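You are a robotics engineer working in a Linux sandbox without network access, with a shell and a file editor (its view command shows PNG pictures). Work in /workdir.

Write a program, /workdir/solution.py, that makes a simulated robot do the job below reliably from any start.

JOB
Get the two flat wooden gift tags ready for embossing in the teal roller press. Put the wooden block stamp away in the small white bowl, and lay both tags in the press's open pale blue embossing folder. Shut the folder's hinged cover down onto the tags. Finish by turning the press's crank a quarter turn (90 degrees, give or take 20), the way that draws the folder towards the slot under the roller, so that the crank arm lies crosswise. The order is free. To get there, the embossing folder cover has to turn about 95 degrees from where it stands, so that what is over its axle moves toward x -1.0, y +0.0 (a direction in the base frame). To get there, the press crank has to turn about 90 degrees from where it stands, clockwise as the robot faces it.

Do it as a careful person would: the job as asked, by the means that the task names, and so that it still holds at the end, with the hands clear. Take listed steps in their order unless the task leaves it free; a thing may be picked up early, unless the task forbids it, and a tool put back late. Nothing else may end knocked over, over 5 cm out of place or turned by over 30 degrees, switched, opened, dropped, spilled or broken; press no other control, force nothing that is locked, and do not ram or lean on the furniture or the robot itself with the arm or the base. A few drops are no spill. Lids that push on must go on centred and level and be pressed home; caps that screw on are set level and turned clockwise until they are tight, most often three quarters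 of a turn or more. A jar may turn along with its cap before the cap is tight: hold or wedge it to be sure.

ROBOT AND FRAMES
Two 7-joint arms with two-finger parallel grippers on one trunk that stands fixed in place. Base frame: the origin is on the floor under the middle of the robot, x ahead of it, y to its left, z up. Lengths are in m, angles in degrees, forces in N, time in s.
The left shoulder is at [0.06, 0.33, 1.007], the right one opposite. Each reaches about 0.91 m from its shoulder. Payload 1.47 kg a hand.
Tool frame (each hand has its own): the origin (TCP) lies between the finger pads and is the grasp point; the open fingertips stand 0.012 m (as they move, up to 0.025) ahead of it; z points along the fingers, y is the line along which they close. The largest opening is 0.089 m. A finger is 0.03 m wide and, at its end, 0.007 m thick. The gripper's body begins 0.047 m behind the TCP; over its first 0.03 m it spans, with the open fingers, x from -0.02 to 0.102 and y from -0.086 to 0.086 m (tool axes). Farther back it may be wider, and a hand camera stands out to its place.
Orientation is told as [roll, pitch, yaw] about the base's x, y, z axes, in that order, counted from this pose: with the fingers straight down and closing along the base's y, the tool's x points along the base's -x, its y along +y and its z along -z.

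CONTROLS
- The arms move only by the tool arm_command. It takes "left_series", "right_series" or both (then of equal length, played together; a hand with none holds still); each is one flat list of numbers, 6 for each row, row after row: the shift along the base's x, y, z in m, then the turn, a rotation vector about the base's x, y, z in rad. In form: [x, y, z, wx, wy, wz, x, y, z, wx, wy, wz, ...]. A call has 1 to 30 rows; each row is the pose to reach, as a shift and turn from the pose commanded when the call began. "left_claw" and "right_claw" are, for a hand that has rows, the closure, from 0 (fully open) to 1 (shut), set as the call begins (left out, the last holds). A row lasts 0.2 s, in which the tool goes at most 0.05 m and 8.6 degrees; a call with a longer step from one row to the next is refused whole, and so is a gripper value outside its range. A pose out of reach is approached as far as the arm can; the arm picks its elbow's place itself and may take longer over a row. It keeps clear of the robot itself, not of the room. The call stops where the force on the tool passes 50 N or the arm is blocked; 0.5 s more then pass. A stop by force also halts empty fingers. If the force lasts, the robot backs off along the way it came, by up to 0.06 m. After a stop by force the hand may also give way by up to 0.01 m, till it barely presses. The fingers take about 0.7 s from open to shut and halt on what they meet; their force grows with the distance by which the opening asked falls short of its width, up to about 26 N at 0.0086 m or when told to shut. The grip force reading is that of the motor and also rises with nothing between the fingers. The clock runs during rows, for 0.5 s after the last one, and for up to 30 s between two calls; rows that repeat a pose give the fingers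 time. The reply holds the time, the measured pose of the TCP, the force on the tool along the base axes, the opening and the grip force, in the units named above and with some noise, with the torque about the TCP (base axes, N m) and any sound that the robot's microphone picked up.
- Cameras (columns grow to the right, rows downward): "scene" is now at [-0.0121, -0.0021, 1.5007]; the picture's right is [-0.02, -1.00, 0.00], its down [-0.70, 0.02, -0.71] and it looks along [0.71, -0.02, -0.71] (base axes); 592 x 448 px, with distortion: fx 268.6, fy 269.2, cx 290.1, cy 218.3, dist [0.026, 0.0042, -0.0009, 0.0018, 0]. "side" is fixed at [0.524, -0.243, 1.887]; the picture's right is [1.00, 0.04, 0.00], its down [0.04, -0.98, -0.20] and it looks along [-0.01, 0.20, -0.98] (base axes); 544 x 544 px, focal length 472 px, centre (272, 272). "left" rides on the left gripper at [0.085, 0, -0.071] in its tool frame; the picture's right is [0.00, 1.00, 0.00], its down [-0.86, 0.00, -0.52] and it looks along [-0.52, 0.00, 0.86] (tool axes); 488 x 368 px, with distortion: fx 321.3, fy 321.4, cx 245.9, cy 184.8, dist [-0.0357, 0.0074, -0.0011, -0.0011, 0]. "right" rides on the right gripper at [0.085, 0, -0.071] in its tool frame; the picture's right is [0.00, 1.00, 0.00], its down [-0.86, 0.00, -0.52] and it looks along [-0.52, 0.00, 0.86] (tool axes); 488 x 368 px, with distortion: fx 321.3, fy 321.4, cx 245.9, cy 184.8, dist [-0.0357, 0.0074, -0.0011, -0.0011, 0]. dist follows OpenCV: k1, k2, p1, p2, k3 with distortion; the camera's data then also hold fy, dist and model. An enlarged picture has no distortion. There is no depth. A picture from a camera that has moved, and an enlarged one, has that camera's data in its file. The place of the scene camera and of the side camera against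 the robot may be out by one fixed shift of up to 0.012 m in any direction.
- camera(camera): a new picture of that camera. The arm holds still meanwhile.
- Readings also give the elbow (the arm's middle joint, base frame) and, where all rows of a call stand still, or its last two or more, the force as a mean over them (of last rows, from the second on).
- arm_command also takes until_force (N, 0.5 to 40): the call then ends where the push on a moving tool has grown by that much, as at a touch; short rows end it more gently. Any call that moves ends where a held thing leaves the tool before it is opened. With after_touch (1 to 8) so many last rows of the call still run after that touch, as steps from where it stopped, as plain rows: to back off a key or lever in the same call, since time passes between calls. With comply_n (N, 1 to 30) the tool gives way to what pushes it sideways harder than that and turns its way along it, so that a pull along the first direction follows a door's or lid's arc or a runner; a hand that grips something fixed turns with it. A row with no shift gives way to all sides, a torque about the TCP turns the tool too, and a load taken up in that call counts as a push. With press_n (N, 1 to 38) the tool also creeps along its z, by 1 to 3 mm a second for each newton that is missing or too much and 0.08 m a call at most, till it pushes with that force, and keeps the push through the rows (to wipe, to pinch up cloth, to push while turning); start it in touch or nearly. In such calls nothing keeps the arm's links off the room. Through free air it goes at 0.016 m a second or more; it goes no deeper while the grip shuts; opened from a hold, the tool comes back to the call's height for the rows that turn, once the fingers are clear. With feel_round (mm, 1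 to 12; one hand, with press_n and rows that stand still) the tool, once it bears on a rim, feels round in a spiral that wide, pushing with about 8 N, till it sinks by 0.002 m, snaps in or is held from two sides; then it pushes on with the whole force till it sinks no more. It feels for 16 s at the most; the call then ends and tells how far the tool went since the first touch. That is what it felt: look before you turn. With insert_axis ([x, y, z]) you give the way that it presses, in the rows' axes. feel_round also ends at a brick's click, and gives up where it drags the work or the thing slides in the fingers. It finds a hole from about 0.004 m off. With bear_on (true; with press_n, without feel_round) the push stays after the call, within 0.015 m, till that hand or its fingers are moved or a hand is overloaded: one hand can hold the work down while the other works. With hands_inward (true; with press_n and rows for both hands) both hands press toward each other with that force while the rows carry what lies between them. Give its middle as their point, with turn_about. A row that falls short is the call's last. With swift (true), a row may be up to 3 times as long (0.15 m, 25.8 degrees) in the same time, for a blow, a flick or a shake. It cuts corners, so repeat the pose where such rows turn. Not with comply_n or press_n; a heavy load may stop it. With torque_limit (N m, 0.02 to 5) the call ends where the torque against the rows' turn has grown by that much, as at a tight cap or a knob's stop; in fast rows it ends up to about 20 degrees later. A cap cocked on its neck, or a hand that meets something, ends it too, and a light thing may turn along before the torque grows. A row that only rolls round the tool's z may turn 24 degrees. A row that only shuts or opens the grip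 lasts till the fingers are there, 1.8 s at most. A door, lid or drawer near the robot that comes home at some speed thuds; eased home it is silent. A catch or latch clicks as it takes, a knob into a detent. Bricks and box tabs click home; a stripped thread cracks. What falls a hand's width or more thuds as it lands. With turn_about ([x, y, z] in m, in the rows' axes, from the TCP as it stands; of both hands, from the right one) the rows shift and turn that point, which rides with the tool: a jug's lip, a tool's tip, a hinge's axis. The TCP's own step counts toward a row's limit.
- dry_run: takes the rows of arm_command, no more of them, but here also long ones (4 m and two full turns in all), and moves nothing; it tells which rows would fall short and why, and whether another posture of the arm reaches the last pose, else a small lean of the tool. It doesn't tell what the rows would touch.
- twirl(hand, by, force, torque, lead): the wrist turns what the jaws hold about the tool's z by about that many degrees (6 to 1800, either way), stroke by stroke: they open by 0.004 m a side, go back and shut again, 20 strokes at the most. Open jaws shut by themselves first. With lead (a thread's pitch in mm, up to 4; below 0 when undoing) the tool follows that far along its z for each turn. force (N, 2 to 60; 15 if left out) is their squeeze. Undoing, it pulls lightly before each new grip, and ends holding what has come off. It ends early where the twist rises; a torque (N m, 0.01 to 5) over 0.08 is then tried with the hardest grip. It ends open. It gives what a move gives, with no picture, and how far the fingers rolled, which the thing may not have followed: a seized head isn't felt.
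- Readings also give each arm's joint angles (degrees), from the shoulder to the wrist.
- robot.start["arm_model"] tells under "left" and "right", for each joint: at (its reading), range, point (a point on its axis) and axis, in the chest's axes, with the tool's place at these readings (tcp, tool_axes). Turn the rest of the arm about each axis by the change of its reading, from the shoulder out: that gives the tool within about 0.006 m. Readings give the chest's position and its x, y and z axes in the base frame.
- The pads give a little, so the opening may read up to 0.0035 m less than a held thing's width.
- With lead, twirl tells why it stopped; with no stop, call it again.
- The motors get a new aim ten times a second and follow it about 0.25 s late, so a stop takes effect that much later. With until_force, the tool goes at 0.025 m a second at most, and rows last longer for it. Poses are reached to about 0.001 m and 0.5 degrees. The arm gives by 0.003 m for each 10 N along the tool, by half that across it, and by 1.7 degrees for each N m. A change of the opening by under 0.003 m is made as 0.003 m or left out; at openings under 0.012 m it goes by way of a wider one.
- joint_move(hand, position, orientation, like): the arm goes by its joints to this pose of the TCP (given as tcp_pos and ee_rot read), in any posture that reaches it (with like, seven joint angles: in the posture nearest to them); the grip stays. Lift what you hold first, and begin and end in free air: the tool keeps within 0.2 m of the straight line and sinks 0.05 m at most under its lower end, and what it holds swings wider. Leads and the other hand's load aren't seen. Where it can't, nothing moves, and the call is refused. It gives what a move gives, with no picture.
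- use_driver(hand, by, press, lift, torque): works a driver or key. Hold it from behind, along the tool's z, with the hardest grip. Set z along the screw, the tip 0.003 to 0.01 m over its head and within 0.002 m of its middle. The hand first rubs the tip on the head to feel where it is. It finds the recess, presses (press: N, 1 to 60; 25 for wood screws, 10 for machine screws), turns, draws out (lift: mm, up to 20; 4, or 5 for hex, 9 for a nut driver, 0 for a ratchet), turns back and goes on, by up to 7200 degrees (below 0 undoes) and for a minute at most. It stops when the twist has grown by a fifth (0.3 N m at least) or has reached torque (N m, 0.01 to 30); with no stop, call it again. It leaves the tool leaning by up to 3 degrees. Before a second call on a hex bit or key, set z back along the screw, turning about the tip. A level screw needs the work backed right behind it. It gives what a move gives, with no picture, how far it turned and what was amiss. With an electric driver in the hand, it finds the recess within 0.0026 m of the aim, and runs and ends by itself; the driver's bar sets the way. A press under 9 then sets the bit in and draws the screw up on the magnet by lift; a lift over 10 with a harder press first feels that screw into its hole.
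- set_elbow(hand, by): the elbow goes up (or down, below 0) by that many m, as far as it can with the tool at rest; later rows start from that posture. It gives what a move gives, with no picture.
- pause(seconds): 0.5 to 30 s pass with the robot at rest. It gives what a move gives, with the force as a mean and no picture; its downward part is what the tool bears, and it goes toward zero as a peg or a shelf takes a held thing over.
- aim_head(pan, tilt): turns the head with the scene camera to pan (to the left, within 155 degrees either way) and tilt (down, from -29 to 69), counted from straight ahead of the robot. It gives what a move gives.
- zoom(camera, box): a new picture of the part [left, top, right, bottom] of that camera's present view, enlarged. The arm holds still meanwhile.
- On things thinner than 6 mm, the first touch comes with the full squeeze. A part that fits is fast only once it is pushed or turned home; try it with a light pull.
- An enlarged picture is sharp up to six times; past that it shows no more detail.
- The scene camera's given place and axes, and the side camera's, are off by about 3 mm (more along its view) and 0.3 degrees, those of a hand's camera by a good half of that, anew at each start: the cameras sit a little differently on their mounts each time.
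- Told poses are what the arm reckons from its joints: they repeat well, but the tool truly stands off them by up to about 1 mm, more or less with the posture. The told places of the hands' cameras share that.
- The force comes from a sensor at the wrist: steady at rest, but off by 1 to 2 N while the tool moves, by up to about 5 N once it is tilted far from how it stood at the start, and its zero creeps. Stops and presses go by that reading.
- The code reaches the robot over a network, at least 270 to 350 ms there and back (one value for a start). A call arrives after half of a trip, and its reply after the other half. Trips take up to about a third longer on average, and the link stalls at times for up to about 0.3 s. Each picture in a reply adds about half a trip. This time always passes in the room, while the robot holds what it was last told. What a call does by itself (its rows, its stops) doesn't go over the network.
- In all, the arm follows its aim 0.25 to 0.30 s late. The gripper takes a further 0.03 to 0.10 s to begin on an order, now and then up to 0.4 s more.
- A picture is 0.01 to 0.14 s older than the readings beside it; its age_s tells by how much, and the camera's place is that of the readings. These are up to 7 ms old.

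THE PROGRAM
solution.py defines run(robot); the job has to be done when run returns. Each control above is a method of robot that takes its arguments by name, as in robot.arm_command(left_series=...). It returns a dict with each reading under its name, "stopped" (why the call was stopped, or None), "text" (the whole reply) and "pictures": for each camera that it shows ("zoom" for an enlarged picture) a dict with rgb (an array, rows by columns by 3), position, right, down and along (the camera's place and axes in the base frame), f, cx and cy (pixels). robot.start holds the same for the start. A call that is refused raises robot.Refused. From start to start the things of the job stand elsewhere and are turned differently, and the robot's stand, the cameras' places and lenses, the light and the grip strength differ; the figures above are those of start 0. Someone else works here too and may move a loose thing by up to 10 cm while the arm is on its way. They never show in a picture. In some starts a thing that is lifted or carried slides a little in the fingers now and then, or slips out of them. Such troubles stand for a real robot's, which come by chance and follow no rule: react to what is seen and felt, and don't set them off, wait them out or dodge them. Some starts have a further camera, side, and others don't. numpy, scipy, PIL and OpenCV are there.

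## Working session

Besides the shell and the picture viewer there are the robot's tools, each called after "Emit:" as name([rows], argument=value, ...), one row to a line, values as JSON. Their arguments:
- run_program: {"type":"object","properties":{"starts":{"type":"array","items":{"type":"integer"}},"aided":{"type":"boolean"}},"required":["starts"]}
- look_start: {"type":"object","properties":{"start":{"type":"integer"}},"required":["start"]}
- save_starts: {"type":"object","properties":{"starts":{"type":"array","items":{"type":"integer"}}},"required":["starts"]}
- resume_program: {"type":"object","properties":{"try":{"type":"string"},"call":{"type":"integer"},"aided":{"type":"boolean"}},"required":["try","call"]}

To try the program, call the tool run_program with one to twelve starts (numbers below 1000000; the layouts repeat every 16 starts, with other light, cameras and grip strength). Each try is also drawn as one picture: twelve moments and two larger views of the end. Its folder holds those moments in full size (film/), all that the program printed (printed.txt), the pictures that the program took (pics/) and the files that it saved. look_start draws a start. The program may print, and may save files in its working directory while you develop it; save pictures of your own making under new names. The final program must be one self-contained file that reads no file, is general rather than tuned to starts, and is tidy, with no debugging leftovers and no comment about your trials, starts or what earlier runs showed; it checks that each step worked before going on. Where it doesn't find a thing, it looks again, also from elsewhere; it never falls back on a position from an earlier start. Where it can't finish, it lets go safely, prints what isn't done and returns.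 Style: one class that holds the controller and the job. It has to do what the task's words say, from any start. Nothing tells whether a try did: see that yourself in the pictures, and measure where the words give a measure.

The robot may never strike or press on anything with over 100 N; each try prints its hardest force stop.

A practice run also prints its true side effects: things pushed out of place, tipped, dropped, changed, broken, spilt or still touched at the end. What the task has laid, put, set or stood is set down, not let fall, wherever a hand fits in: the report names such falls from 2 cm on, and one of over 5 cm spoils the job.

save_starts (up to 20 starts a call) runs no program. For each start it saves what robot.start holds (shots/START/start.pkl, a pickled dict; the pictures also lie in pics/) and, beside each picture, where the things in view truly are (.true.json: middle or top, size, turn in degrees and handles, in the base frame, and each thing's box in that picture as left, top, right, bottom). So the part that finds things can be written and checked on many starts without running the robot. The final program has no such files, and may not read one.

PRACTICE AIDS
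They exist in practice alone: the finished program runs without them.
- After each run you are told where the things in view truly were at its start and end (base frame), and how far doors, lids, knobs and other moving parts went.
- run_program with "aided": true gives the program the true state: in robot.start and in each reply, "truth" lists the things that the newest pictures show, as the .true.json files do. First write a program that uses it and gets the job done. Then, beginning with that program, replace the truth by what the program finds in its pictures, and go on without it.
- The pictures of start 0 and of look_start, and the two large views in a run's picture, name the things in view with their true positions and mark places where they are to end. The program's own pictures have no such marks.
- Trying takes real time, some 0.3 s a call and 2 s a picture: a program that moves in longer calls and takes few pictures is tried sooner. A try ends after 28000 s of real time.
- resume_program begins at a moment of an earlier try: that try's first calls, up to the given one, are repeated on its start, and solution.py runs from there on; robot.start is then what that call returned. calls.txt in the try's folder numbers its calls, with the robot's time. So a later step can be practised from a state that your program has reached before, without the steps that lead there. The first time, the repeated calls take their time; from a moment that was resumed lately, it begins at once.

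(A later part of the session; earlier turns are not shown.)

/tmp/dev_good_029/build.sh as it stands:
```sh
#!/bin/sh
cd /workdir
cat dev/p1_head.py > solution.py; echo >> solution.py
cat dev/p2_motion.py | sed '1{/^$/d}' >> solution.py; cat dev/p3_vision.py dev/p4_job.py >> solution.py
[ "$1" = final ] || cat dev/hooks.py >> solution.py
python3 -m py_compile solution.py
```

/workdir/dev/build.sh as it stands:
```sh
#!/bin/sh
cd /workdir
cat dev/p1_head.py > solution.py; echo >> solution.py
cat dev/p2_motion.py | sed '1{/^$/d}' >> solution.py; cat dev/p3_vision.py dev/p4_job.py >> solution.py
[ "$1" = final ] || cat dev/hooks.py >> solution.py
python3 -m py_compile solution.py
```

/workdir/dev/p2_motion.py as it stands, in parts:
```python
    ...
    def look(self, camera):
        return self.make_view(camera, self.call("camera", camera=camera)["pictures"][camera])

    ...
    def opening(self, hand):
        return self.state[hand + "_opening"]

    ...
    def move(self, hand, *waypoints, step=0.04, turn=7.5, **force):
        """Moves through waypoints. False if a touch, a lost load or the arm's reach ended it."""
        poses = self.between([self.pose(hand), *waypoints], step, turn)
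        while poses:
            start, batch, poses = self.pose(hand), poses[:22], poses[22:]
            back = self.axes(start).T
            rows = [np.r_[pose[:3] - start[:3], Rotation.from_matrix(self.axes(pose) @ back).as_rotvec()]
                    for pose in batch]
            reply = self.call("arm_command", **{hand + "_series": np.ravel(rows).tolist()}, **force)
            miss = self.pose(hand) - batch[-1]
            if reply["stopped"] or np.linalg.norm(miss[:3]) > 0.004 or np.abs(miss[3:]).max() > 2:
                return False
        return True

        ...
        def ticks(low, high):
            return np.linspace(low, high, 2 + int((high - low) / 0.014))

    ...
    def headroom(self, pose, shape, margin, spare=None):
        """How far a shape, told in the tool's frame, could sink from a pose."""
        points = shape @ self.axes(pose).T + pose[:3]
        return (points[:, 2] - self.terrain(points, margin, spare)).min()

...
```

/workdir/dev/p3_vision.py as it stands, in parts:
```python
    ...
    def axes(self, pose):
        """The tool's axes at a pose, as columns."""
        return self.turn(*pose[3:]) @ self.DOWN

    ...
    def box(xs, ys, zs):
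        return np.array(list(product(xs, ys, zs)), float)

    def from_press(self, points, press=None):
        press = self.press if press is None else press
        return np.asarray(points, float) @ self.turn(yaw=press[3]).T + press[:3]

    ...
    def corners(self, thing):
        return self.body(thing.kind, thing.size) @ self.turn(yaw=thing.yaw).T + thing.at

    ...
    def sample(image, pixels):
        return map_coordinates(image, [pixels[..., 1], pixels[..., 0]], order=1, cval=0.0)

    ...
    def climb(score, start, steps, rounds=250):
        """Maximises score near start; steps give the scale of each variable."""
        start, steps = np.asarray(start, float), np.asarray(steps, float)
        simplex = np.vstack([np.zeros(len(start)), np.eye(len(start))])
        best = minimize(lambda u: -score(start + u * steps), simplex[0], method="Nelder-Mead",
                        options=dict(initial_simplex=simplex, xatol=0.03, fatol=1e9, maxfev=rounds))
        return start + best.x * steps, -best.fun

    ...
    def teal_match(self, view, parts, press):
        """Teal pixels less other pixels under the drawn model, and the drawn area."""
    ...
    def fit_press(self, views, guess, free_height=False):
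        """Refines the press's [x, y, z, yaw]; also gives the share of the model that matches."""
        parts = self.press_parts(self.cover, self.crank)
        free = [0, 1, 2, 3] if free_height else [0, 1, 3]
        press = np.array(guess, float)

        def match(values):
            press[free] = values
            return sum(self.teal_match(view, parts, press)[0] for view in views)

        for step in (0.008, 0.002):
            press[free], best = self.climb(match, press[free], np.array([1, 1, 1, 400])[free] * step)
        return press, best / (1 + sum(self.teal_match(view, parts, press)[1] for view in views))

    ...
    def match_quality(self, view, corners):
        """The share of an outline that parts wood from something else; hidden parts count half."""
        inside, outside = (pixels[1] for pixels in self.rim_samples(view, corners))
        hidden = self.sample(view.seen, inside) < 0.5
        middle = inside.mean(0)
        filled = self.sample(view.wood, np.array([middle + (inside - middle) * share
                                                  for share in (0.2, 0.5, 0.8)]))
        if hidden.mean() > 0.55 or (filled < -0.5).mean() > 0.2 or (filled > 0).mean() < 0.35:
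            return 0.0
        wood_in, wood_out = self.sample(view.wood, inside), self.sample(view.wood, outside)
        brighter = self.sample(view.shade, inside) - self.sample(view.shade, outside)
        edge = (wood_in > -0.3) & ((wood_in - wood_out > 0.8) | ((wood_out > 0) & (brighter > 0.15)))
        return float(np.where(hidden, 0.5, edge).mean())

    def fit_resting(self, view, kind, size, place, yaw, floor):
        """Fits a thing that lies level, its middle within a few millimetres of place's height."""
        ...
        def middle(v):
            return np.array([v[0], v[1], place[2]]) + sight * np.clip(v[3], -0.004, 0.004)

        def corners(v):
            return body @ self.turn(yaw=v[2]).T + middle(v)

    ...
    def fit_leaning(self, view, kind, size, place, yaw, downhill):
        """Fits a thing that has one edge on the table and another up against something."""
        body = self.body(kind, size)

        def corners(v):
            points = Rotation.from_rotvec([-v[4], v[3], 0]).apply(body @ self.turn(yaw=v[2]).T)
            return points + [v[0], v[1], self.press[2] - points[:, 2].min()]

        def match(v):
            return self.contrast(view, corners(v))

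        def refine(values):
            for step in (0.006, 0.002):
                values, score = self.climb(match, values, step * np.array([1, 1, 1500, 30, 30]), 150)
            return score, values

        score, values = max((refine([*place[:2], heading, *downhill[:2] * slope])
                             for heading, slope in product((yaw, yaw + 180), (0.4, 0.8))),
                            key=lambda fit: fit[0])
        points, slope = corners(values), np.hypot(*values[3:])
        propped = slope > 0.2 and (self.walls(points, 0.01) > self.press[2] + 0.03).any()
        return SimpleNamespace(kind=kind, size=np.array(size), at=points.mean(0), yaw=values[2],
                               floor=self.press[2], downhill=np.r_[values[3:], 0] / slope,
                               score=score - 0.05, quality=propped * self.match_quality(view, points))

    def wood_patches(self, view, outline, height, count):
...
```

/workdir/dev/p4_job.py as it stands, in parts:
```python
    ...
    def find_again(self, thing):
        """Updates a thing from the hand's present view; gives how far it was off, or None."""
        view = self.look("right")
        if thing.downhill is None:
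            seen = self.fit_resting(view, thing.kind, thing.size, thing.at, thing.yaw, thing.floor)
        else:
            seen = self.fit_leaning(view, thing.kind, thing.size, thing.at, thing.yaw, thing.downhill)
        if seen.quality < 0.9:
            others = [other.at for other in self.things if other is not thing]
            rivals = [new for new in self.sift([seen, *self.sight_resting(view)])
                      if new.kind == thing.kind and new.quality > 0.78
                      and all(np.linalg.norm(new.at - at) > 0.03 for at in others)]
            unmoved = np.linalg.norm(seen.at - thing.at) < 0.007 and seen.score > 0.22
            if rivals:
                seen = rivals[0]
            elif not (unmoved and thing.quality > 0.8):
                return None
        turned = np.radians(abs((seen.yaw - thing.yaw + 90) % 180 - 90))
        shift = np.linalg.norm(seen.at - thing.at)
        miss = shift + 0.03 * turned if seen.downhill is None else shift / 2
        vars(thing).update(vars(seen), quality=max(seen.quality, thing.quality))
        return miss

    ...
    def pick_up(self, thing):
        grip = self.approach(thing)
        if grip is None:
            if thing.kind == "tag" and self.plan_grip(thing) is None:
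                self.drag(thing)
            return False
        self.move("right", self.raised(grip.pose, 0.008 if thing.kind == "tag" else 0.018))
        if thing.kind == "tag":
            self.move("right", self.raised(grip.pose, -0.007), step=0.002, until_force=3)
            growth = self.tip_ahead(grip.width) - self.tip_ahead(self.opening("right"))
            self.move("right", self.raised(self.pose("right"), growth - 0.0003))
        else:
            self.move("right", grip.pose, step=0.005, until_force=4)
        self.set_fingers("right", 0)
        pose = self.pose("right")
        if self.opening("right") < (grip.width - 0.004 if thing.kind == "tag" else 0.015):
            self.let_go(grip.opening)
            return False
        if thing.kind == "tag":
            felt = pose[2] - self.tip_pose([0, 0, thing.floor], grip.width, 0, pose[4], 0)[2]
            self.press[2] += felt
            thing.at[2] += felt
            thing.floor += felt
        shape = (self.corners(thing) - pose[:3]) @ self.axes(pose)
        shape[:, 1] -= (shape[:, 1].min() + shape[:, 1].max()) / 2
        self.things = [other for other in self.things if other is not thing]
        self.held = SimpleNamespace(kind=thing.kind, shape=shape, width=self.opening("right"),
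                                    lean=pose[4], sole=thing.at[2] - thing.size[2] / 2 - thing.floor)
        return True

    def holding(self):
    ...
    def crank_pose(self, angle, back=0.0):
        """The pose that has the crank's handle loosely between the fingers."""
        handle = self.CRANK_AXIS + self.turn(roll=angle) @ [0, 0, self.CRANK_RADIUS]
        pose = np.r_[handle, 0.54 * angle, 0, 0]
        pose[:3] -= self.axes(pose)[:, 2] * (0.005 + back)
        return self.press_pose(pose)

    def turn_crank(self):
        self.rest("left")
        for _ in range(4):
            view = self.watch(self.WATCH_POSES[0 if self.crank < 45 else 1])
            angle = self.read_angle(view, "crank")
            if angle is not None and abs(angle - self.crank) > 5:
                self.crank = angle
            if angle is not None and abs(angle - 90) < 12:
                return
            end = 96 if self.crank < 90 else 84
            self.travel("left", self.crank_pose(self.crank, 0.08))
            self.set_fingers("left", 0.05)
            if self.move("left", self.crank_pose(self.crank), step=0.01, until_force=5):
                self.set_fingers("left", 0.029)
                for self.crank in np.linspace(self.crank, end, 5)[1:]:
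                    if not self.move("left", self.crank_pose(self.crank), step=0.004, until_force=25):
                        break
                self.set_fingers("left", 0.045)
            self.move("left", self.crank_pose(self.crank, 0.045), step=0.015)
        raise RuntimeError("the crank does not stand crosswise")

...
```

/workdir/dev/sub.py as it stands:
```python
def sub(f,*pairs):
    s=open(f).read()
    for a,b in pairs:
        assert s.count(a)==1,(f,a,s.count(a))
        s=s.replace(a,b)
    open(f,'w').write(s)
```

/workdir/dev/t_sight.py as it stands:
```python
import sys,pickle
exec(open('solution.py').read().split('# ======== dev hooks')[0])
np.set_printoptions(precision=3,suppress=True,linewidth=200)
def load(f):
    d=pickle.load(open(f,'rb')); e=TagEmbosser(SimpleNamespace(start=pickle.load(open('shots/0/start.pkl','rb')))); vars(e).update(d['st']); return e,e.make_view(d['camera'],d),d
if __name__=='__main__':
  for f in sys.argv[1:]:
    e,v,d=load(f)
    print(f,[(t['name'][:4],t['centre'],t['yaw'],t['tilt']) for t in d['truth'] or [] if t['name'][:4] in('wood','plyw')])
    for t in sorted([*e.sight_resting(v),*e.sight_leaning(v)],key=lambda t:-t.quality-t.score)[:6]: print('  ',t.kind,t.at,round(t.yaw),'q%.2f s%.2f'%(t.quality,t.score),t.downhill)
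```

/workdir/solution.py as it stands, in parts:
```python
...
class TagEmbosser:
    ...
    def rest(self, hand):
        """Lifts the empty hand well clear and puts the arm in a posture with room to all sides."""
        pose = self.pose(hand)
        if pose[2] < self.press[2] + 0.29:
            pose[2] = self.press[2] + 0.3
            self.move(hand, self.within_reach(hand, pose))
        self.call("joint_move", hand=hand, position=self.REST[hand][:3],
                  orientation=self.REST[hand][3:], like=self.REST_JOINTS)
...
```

```bash
cd /workdir; sed 's/bead\[[^]]*\] y[^ ]* t0//; s/wood\[[^]]*\] y[^ ]* t.//' runs/031*/log.txt | cut -c1-170 | grep -v '^    #.*\] $\|see_bowl\|^rest\|check_press' | tail -60
```

```text
=== staged
  #36 pic 11 left   plyw[0.651, -0.084, 0.807] y180.0 t0 plyw[0.652, 0.004, 0.807] y180.0 t0 cover=3.6 crank=0.1
  #37 pic 12 left   plyw[0.651, -0.084, 0.807] y180.0 t0 plyw[0.652, 0.004, 0.807] y180.0 t0 cover=3.6 crank=0.1
read_angle [view, cover] -> 4.0000 cpu0.0
  #46 pic 13 left   plyw[0.651, -0.084, 0.807] y180.0 t0 plyw[0.652, 0.004, 0.807] y180.0 t0 cover=95.3 crank=0.1
read_angle [view, cover] -> 94.0000 cpu0.0
  #49 pic 14 right   plyw[0.651, -0.084, 0.807] y180.0 t0 plyw[0.652, 0.004, 0.807] y180.0 t0 cover=95.3 crank=0.1
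  #50 pic 15 left   plyw[0.651, -0.084, 0.807] y180.0 t0 plyw[0.652, 0.004, 0.807] y180.0 t0 cover=95.3 crank=0.1
  #51 pic 16 right   plyw[0.651, -0.084, 0.807] y180.0 t0 plyw[0.652, 0.004, 0.807] y180.0 t0 cover=95.3 crank=0.1
  #53 pic 17 right   plyw[0.651, -0.084, 0.807] y180.0 t0 plyw[0.652, 0.004, 0.807] y180.0 t0 cover=95.3 crank=0.1
survey [] -> None bowl=[0.603, -0.3548, 0.7936] things=[<tag [0.6512 0.0014 0.8081] y180 q0.99 h0.003>, <tag [ 0.6508 -0.0868  0.8081] y180 q1.00 h0.003>, <stamp [ 0.6013
free_slot [] -> None cpu0.0
  #56 pic 18 right   plyw[0.651, -0.084, 0.807] y180.0 t0 plyw[0.652, 0.004, 0.807] y180.0 t0 cover=95.3 crank=0.1
find_again [<tag [ 0.6516 -0.0864  0.8081] y180 q1.00 h0.003>] -> 0.0010 cpu0.0
  #58 pic 19 right   plyw[0.651, -0.084, 0.807] y180.0 t0 plyw[0.652, 0.004, 0.807] y180.0 t0 cover=95.3 crank=0.1
find_again [<tag [ 0.6519 -0.0861  0.8081] y180 q1.00 h0.003>] -> 0.0004 cpu0.0
approach [<tag [ 0.6519 -0.0861  0.8081] y180 q1.00 h0.003>] -> {'pose': '[0.6519, -0.0861, 0.825, 0.0, 0.0, 0.0772]', 'opening': '0.0720', 'width': '0.0560'} cpu0.1
    #60 331.2 r n8 [0.6519, -0.0862, 0.8238] [0.1, 0.0, 0.2] F [-0.3, -0.4, 1.1] op 0.0728 J [32, 42, -14, 80, 11, 58, -164] STOP
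pick_up [<tag [ 0.6519 -0.0861  0.8073] y180 q1.00 h0.003>] -> True held=<held c[0.0004 0.     0.0206] w0.0564> cpu0.1
free_slot [] -> [-0.008, -0.167, 0.046] cpu0.0
plan_laying [[-0.008, -0.167, 0.046]] -> [0.6522, -0.0699, 0.8279, 0.0, 0.0, 0.1906] cpu0.0
carry [[0.6522, -0.0699, 0.8279, 0.0, 0.0, 0.1906]] -> True cpu0.2
  #65 pic 20 right   plyw[0.652, -0.07, 0.82] y-180.0 t1 plyw[0.652, 0.004, 0.807] y180.0 t0 cover=95.4 crank=0.1
check_load [view] -> None held=<held c[0.0006 0.     0.0227] w0.0564> cpu0.0
plan_laying [[-0.008, -0.167, 0.046]] -> [0.6524, -0.0699, 0.8305, 0.0, 0.0, 0.1906] cpu0.0
    #67 343.5 r n7 [0.6521, -0.0697, 0.8281] [0.1, -0.4, 0.0] F [-0.3, 0.0, 0.3] op 0.056 J [33, 43, -13, 78, 10, 58, -162] STOP
set_down [[0.6524, -0.0699, 0.8305, 0.0, 0.0, 0.1906], 0.0080] -> True cpu0.0
put_aside [] -> None cpu0.0
  #70 pic 21 left   plyw[0.652, -0.07, 0.807] y-180.0 t0 plyw[0.652, 0.004, 0.807] y180.0 t0 cover=95.4 crank=0.1
  #73 pic 22 right   plyw[0.652, -0.07, 0.807] y-180.0 t0 plyw[0.652, 0.004, 0.807] y180.0 t0 cover=95.4 crank=0.1
  #75 pic 23 right   plyw[0.652, -0.07, 0.807] y-180.0 t0 plyw[0.652, 0.004, 0.807] y180.0 t0 cover=95.4 crank=0.1
survey [] -> None bowl=[0.6033, -0.3549, 0.7928] things=[<tag [0.6514 0.0011 0.8073] y180 q1.00 h0.003>, <tag [ 0.6519 -0.0732  0.8073] y181 q1.00 h0.003>, <stamp [ 0.601
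free_slot [] -> None cpu0.0
fill_folder [] -> None press=[0.6592, 0.0972, 0.7598, 0.1906] cpu4.3
  #84 pic 24 left   plyw[0.652, -0.07, 0.807] y-180.0 t0 plyw[0.652, 0.004, 0.807] y180.0 t0 cover=3.6 crank=0.1
read_angle [view, cover] -> 4.0000 cpu0.0
  #87 pic 25 right   plyw[0.652, -0.07, 0.807] y-180.0 t0 plyw[0.652, 0.004, 0.807] y180.0 t0 cover=3.6 crank=0.1
tag_shows [] -> False cpu0.0
  #90 pic 26 left   plyw[0.652, -0.07, 0.807] y-180.0 t0 plyw[0.652, 0.004, 0.807] y180.0 t0 cover=3.6 crank=0.1
read_angle [view, crank] -> -1.0000 cpu0.1
    #95 409.3 l n6 [0.515, 0.0833, 0.8839] [8.0, 0.1, 0.1] F [-0.3, 0.1, 0.1] op 0.0292 J [36, 17, -5, 108, -6, 58, -145]  left hand out of reach, approached as far as th
    #97 412.2 l n4 [0.5149, 0.0833, 0.8838] [8.0, 0.1, 0.1] F [-0.5, -0.4, -0.2] op 0.046 J [36, 17, -5, 108, -6, 58, -145]  left hand out of reach, approached as far as 
  #99 pic 27 left   plyw[0.652, -0.068, 0.807] y-180.0 t0 plyw[0.652, 0.006, 0.807] y180.0 t0 cover=3.6 crank=13.8
read_angle [view, crank] -> 13.0000 cpu0.1
    #102 420.4 l n8 [0.5142, 0.0758, 0.9593] [6.8, 0.0, 0.4] F [-0.5, -0.4, -0.6] op 0.0508 J [33, 12, -2, 101, -5, 69, -146] STOP
  #105 pic 28 left   plyw[0.652, -0.068, 0.807] y-180.0 t0 plyw[0.652, 0.006, 0.807] y180.0 t0 cover=3.6 crank=13.8
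read_angle [view, crank] -> 14.0000 cpu0.1
    #109 434.1 l n5 [0.5144, 0.0831, 0.8836] [8.2, -0.1, 0.2] F [-0.6, 0.1, -0.2] op 0.0292 J [31, 17, 0, 108, -8, 58, -144]  left hand out of reach, approached as far as
    #111 436.9 l n4 [0.5144, 0.0831, 0.8836] [8.2, -0.1, 0.2] F [-0.7, -0.6, -0.6] op 0.0452 J [31, 17, 0, 108, -8, 58, -144]  left hand out of reach, approached as far a
  #113 pic 29 left   plyw[0.652, -0.068, 0.807] y-180.0 t0 plyw[0.652, 0.006, 0.807] y180.0 t0 cover=3.6 crank=14.0
read_angle [view, crank] -> 14.0000 cpu0.1
    #116 445.1 l n8 [0.5144, 0.0739, 0.9584] [7.2, 0.2, 0.3] F [-0.7, 1.2, -1.0] op 0.05 J [32, 13, -1, 101, -6, 69, -145] STOP
Traceback (most recent call last):
  File "solution.py", line 1232, in run
    _log('=== staged'); d.shut_cover(); d.turn_crank()
                                        ~~~~~~~~~~~~^^
  File "solution.py", line 1138, in turn_crank
    raise RuntimeError("the crank does not stand crosswise")
RuntimeError: the crank does not stand crosswise
```

```bash
cd /workdir; grep '#9[45] \|#102 \|#86 \|#85 \|tag_shows' runs/031*/log.txt | cut -c1-420
```

```text
tag_shows [] -> True cpu0.0
    #85 389.4 r n12 [0.63, -0.0262, 0.9833] [0.2, 0.2, -18.1] F [-0.3, -0.4, -0.3] op 0.0256 J [38, 38, -18, 61, 11, 81, -139] 
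    #86 391.8 r n3 [0.6301, -0.026, 0.9832] [0.1, 0.2, -18.2] F [-0.3, 0.4, -0.1] op 0.0888 J [39, 38, -18, 61, 12, 81, -139] 
tag_shows [] -> False cpu0.0
    #94 407.4 l n3 [0.5145, 0.097, 0.8859] [0.1, 0.1, 0.4] F [-0.5, -0.6, -0.4] op 0.0288 J [32, 13, -5, 114, 1, 52, -153] 
    #95 409.3 l n6 [0.515, 0.0833, 0.8839] [8.0, 0.1, 0.1] F [-0.3, 0.1, 0.1] op 0.0292 J [36, 17, -5, 108, -6, 58, -145]  left hand out of reach, approached as far as the arm can: row 5 (row 5: the arm would meet the other arm; short by 0.004 m and 2.0 degrees)
    #102 420.4 l n8 [0.5142, 0.0758, 0.9593] [6.8, 0.0, 0.4] F [-0.5, -0.4, -0.6] op 0.0508 J [33, 12, -2, 101, -5, 69, -146] STOP
```

```bash
cd /workdir; python3 - <<'E'
import sys; sys.path.insert(0,'dev')
from sub import sub
sub('dev/p4_job.py',
('''    def turn_crank(self):
        self.rest("left")
''','''    def turn_crank(self):
        """Leads the handle round until the crank is seen to lie crosswise."""
        self.rest("right")
        self.rest("left")
'''))
E
dev/build.sh final; awk 'length>100{print FILENAME":"FNR": "length": "$0}' dev/p[1-4]_*.py; python3 -m pyflakes solution.py 2>&1 | head
```

```text
dev/p2_motion.py:55: 105:             rows = [np.r_[pose[:3] - start[:3], Rotation.from_matrix(self.axes(pose) @ back).as_rotvec()]
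dev/p2_motion.py:115: 102:         side = np.vstack([self.box(ticks(x0, x1), ticks(y0, y1), [z]) for x0, x1, y0, y1, z in slabs])
dev/p2_motion.py:153: 101:             needed = min(0.02, *(self.headroom(end, shape, margin) - 0.002 for end in (start, goal)))
dev/p3_vision.py:167: 101:             press[free], best = self.climb(match, press[free], np.array([1, 1, 1, 400])[free] * step)
dev/p3_vision.py:178: 104:             yield self.fit_press([view], max(guesses, key=lambda g: self.teal_match(view, parts, g)[0]))
dev/p3_vision.py:220: 101:         edge = (wood_in > -0.3) & ((wood_in - wood_out > 0.8) | ((wood_out > 0) & (brighter > 0.15)))
dev/p3_vision.py:240: 102:         return SimpleNamespace(kind=kind, size=np.array(size), at=np.r_[middle(values)[:2], place[2]],
dev/p3_vision.py:257: 101:                 values, score = self.climb(match, values, step * np.array([1, 1, 1500, 30, 30]), 150)
dev/p3_vision.py:267: 102:                                score=score - 0.05, quality=propped * self.match_quality(view, points))
dev/p4_job.py:66: 102:             seen = self.fit_leaning(view, thing.kind, thing.size, thing.at, thing.yaw, thing.downhill)
dev/p4_job.py:93: 101:         """Ways to pinch a thing, plainest first. Only the stamp is tall enough for a rolled hand."""
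dev/p4_job.py:206: 101:         """Closes in on a thing, looking at every stage; gives the grip, or None if there is none."""
dev/p4_job.py:255: 101:                                     lean=pose[4], sole=thing.at[2] - thing.size[2] / 2 - thing.floor)
dev/p4_job.py:318: 101:         values, score = max((self.climb(match, [0, sag, 0], [0.004, 0.003, 4]) for sag in (0, 0.01)),
dev/p4_job.py:346: 102:             places = self.from_press(self.box((-0.09, -0.03, 0.03), np.arange(-0.6, -0.3, 0.04), [0]))
dev/p4_job.py:382: 102:         """Whether a tag lies within the folder, and not so near the hinge that it props the cover."""
dev/p4_job.py:492: 101:         """Shuts the cover after a last look at the tags; opens it again if it gapes or one shows."""
dev/p4_job.py:531: 102:                     if not self.move("left", self.crank_pose(self.crank), step=0.004, until_force=25):
python3.13: No module named pyflakes
```

```bash
cd /workdir; python3 - <<'E'
import sys; sys.path.insert(0,'dev')
from sub import sub
sub('dev/p2_motion.py',
('''            rows = [np.r_[pose[:3] - start[:3], Rotation.from_matrix(self.axes(pose) @ back).as_rotvec()]
                    for pose in batch]
''','''            turns = Rotation.from_matrix([self.axes(pose) @ back for pose in batch]).as_rotvec()
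            rows = np.c_[np.array(batch)[:, :3] - start[:3], turns]
'''),
('''**{hand + "_series": np.ravel(rows).tolist()}''','''**{hand + "_series": rows.ravel().tolist()}'''),
('''        side = np.vstack([self.box(ticks(x0, x1), ticks(y0, y1), [z]) for x0, x1, y0, y1, z in slabs])
''','''        side = np.vstack([self.box(ticks(x0, x1), ticks(y0, y1), [z])
                          for x0, x1, y0, y1, z in slabs])
'''),
('''            needed = min(0.02, *(self.headroom(end, shape, margin) - 0.002 for end in (start, goal)))
''','''            at_ends = min(self.headroom(end, shape, margin) for end in (start, goal))
            needed = min(0.02, at_ends - 0.002)
'''))
sub('dev/p3_vision.py',
('''        for step in (0.008, 0.002):
            press[free], best = self.climb(match, press[free], np.array([1, 1, 1, 400])[free] * step)
''','''        scales = np.array([1, 1, 1, 400])[free]
        for step in (0.008, 0.002):
            press[free], best = self.climb(match, press[free], step * scales)
'''),
('''            yield self.fit_press([view], max(guesses, key=lambda g: self.teal_match(view, parts, g)[0]))
''','''            best = max(guesses, key=lambda guess: self.teal_match(view, parts, guess)[0])
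            yield self.fit_press([view], best)
'''),
('''        brighter = self.sample(view.shade, inside) - self.sample(view.shade, outside)
        edge = (wood_in > -0.3) & ((wood_in - wood_out > 0.8) | ((wood_out > 0) & (brighter > 0.15)))
''','''        brighter = self.sample(view.shade, inside) - self.sample(view.shade, outside) > 0.15
        edge = (wood_in > -0.3) & ((wood_in - wood_out > 0.8) | ((wood_out > 0) & brighter))
'''),
('''        return SimpleNamespace(kind=kind, size=np.array(size), at=np.r_[middle(values)[:2], place[2]],
                               yaw=values[2], floor=floor, downhill=None, score=score,
                               quality=self.match_quality(view, corners(values)))
''','''        return SimpleNamespace(
            kind=kind, size=np.array(size), at=np.r_[middle(values)[:2], place[2]], yaw=values[2],
            floor=floor, downhill=None, score=score,
            quality=self.match_quality(view, corners(values)))
'''),
('''            for step in (0.006, 0.002):
                values, score = self.climb(match, values, step * np.array([1, 1, 1500, 30, 30]), 150)
''','''            for steps in np.outer((0.006, 0.002), (1, 1, 1500, 30, 30)):
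                values, score = self.climb(match, values, steps, 150)
'''),
('''        return SimpleNamespace(kind=kind, size=np.array(size), at=points.mean(0), yaw=values[2],
                               floor=self.press[2], downhill=np.r_[values[3:], 0] / slope,
                               score=score - 0.05, quality=propped * self.match_quality(view, points))
''','''        return SimpleNamespace(
            kind=kind, size=np.array(size), at=points.mean(0), yaw=values[2],
            floor=self.press[2], downhill=np.r_[values[3:], 0] / slope, score=score - 0.05,
            quality=propped * self.match_quality(view, points))
'''))
sub('dev/p4_job.py',
('''        view = self.look("right")
        if thing.downhill is None:
            seen = self.fit_resting(view, thing.kind, thing.size, thing.at, thing.yaw, thing.floor)
        else:
            seen = self.fit_leaning(view, thing.kind, thing.size, thing.at, thing.yaw, thing.downhill)
''','''        view, known = self.look("right"), (thing.kind, thing.size, thing.at, thing.yaw)
        if thing.downhill is None:
            seen = self.fit_resting(view, *known, thing.floor)
        else:
            seen = self.fit_leaning(view, *known, thing.downhill)
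'''),
('''"""Ways to pinch a thing, plainest first. Only the stamp is tall enough for a rolled hand."""''',
 '''"""Ways to pinch a thing, plainest first. Only the stamp is tall enough for a roll."""'''),
('''"""Closes in on a thing, looking at every stage; gives the grip, or None if there is none."""''',
 '''"""Closes in on a thing, looking at every stage; gives the grip, or None."""'''),
('''        self.held = SimpleNamespace(kind=thing.kind, shape=shape, width=self.opening("right"),
                                    lean=pose[4], sole=thing.at[2] - thing.size[2] / 2 - thing.floor)
''','''        self.held = SimpleNamespace(
            kind=thing.kind, shape=shape, width=self.opening("right"), lean=pose[4],
            sole=thing.at[2] - thing.size[2] / 2 - thing.floor)
'''),
('''        values, score = max((self.climb(match, [0, sag, 0], [0.004, 0.003, 4]) for sag in (0, 0.01)),
                            key=lambda fit: fit[1])
''','''        fits = [self.climb(match, [0, sag, 0], [0.004, 0.003, 4]) for sag in (0, 0.01)]
        values, score = max(fits, key=lambda fit: fit[1])
'''),
('''            places = self.from_press(self.box((-0.09, -0.03, 0.03), np.arange(-0.6, -0.3, 0.04), [0]))
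''','''            places = self.box((-0.09, -0.03, 0.03), np.arange(-0.6, -0.3, 0.04), [0])
            places = self.from_press(places)
'''),
('''"""Whether a tag lies within the folder, and not so near the hinge that it props the cover."""''',
 '''"""Whether a tag lies within the folder, and not so near the hinge as to prop the cover."""'''),
('''"""Shuts the cover after a last look at the tags; opens it again if it gapes or one shows."""''',
 '''"""Shuts the cover after a last look at the tags; reopens it if it gapes or one shows."""'''),
('''                    if not self.move("left", self.crank_pose(self.crank), step=0.004, until_force=25):
''','''                    pose = self.crank_pose(self.crank)
                    if not self.move("left", pose, step=0.004, until_force=25):
'''))
E
awk 'length>100{print FILENAME":"FNR": "length": "$0}' dev/p[1-4]_*.py; dev/build.sh; python3 dev/t_sight.py runs/023_start110/v11.pkl runs/023_start110/v08.pkl | cut -c1-140
```

```text
runs/023_start110/v11.pkl [('wood', [0.535, -0.266, 0.777], -90.0, 0), ('plyw', [0.605, -0.035, 0.761], 0.0, 0), ('plyw', [0.603, 0.103, 0.8
   stamp [ 0.533 -0.265  0.782] 89 q1.00 s0.69 None
   tag [ 0.603 -0.036  0.763] 0 q1.00 s0.68 None
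   stamp [ 0.533 -0.263  0.785] 96 q0.92 s0.64 [-0.987  0.16   0.   ]
   tag [ 0.602 -0.036  0.763] 180 q0.69 s0.46 None
   stamp [ 0.532 -0.256  0.792] 79 q0.72 s0.36 None
   stamp [ 0.533 -0.266  0.781] 81 q0.71 s0.33 None
runs/023_start110/v08.pkl [('wood', [0.535, -0.266, 0.777], -90.0, 0), ('plyw', [0.58, -0.025, 0.779], 0.0, 40), ('plyw', [0.603, 0.103, 0.8
   stamp [ 0.533 -0.266  0.778] 89 q1.00 s0.67 None
   tag [ 0.588 -0.026  0.781] 360 q0.99 s0.63 [-0.002 -1.     0.   ]
   tag [ 0.588 -0.026  0.781] 0 q0.99 s0.63 [-0.003 -1.     0.   ]
   tag [ 0.58  -0.019  0.763] 0 q0.86 s0.55 None
   tag [ 0.58  -0.019  0.763] 0 q0.86 s0.55 None
   stamp [ 0.55  -0.024  0.777] 90 q0.69 s0.43 [ 0.204 -0.979  0.   ]
```

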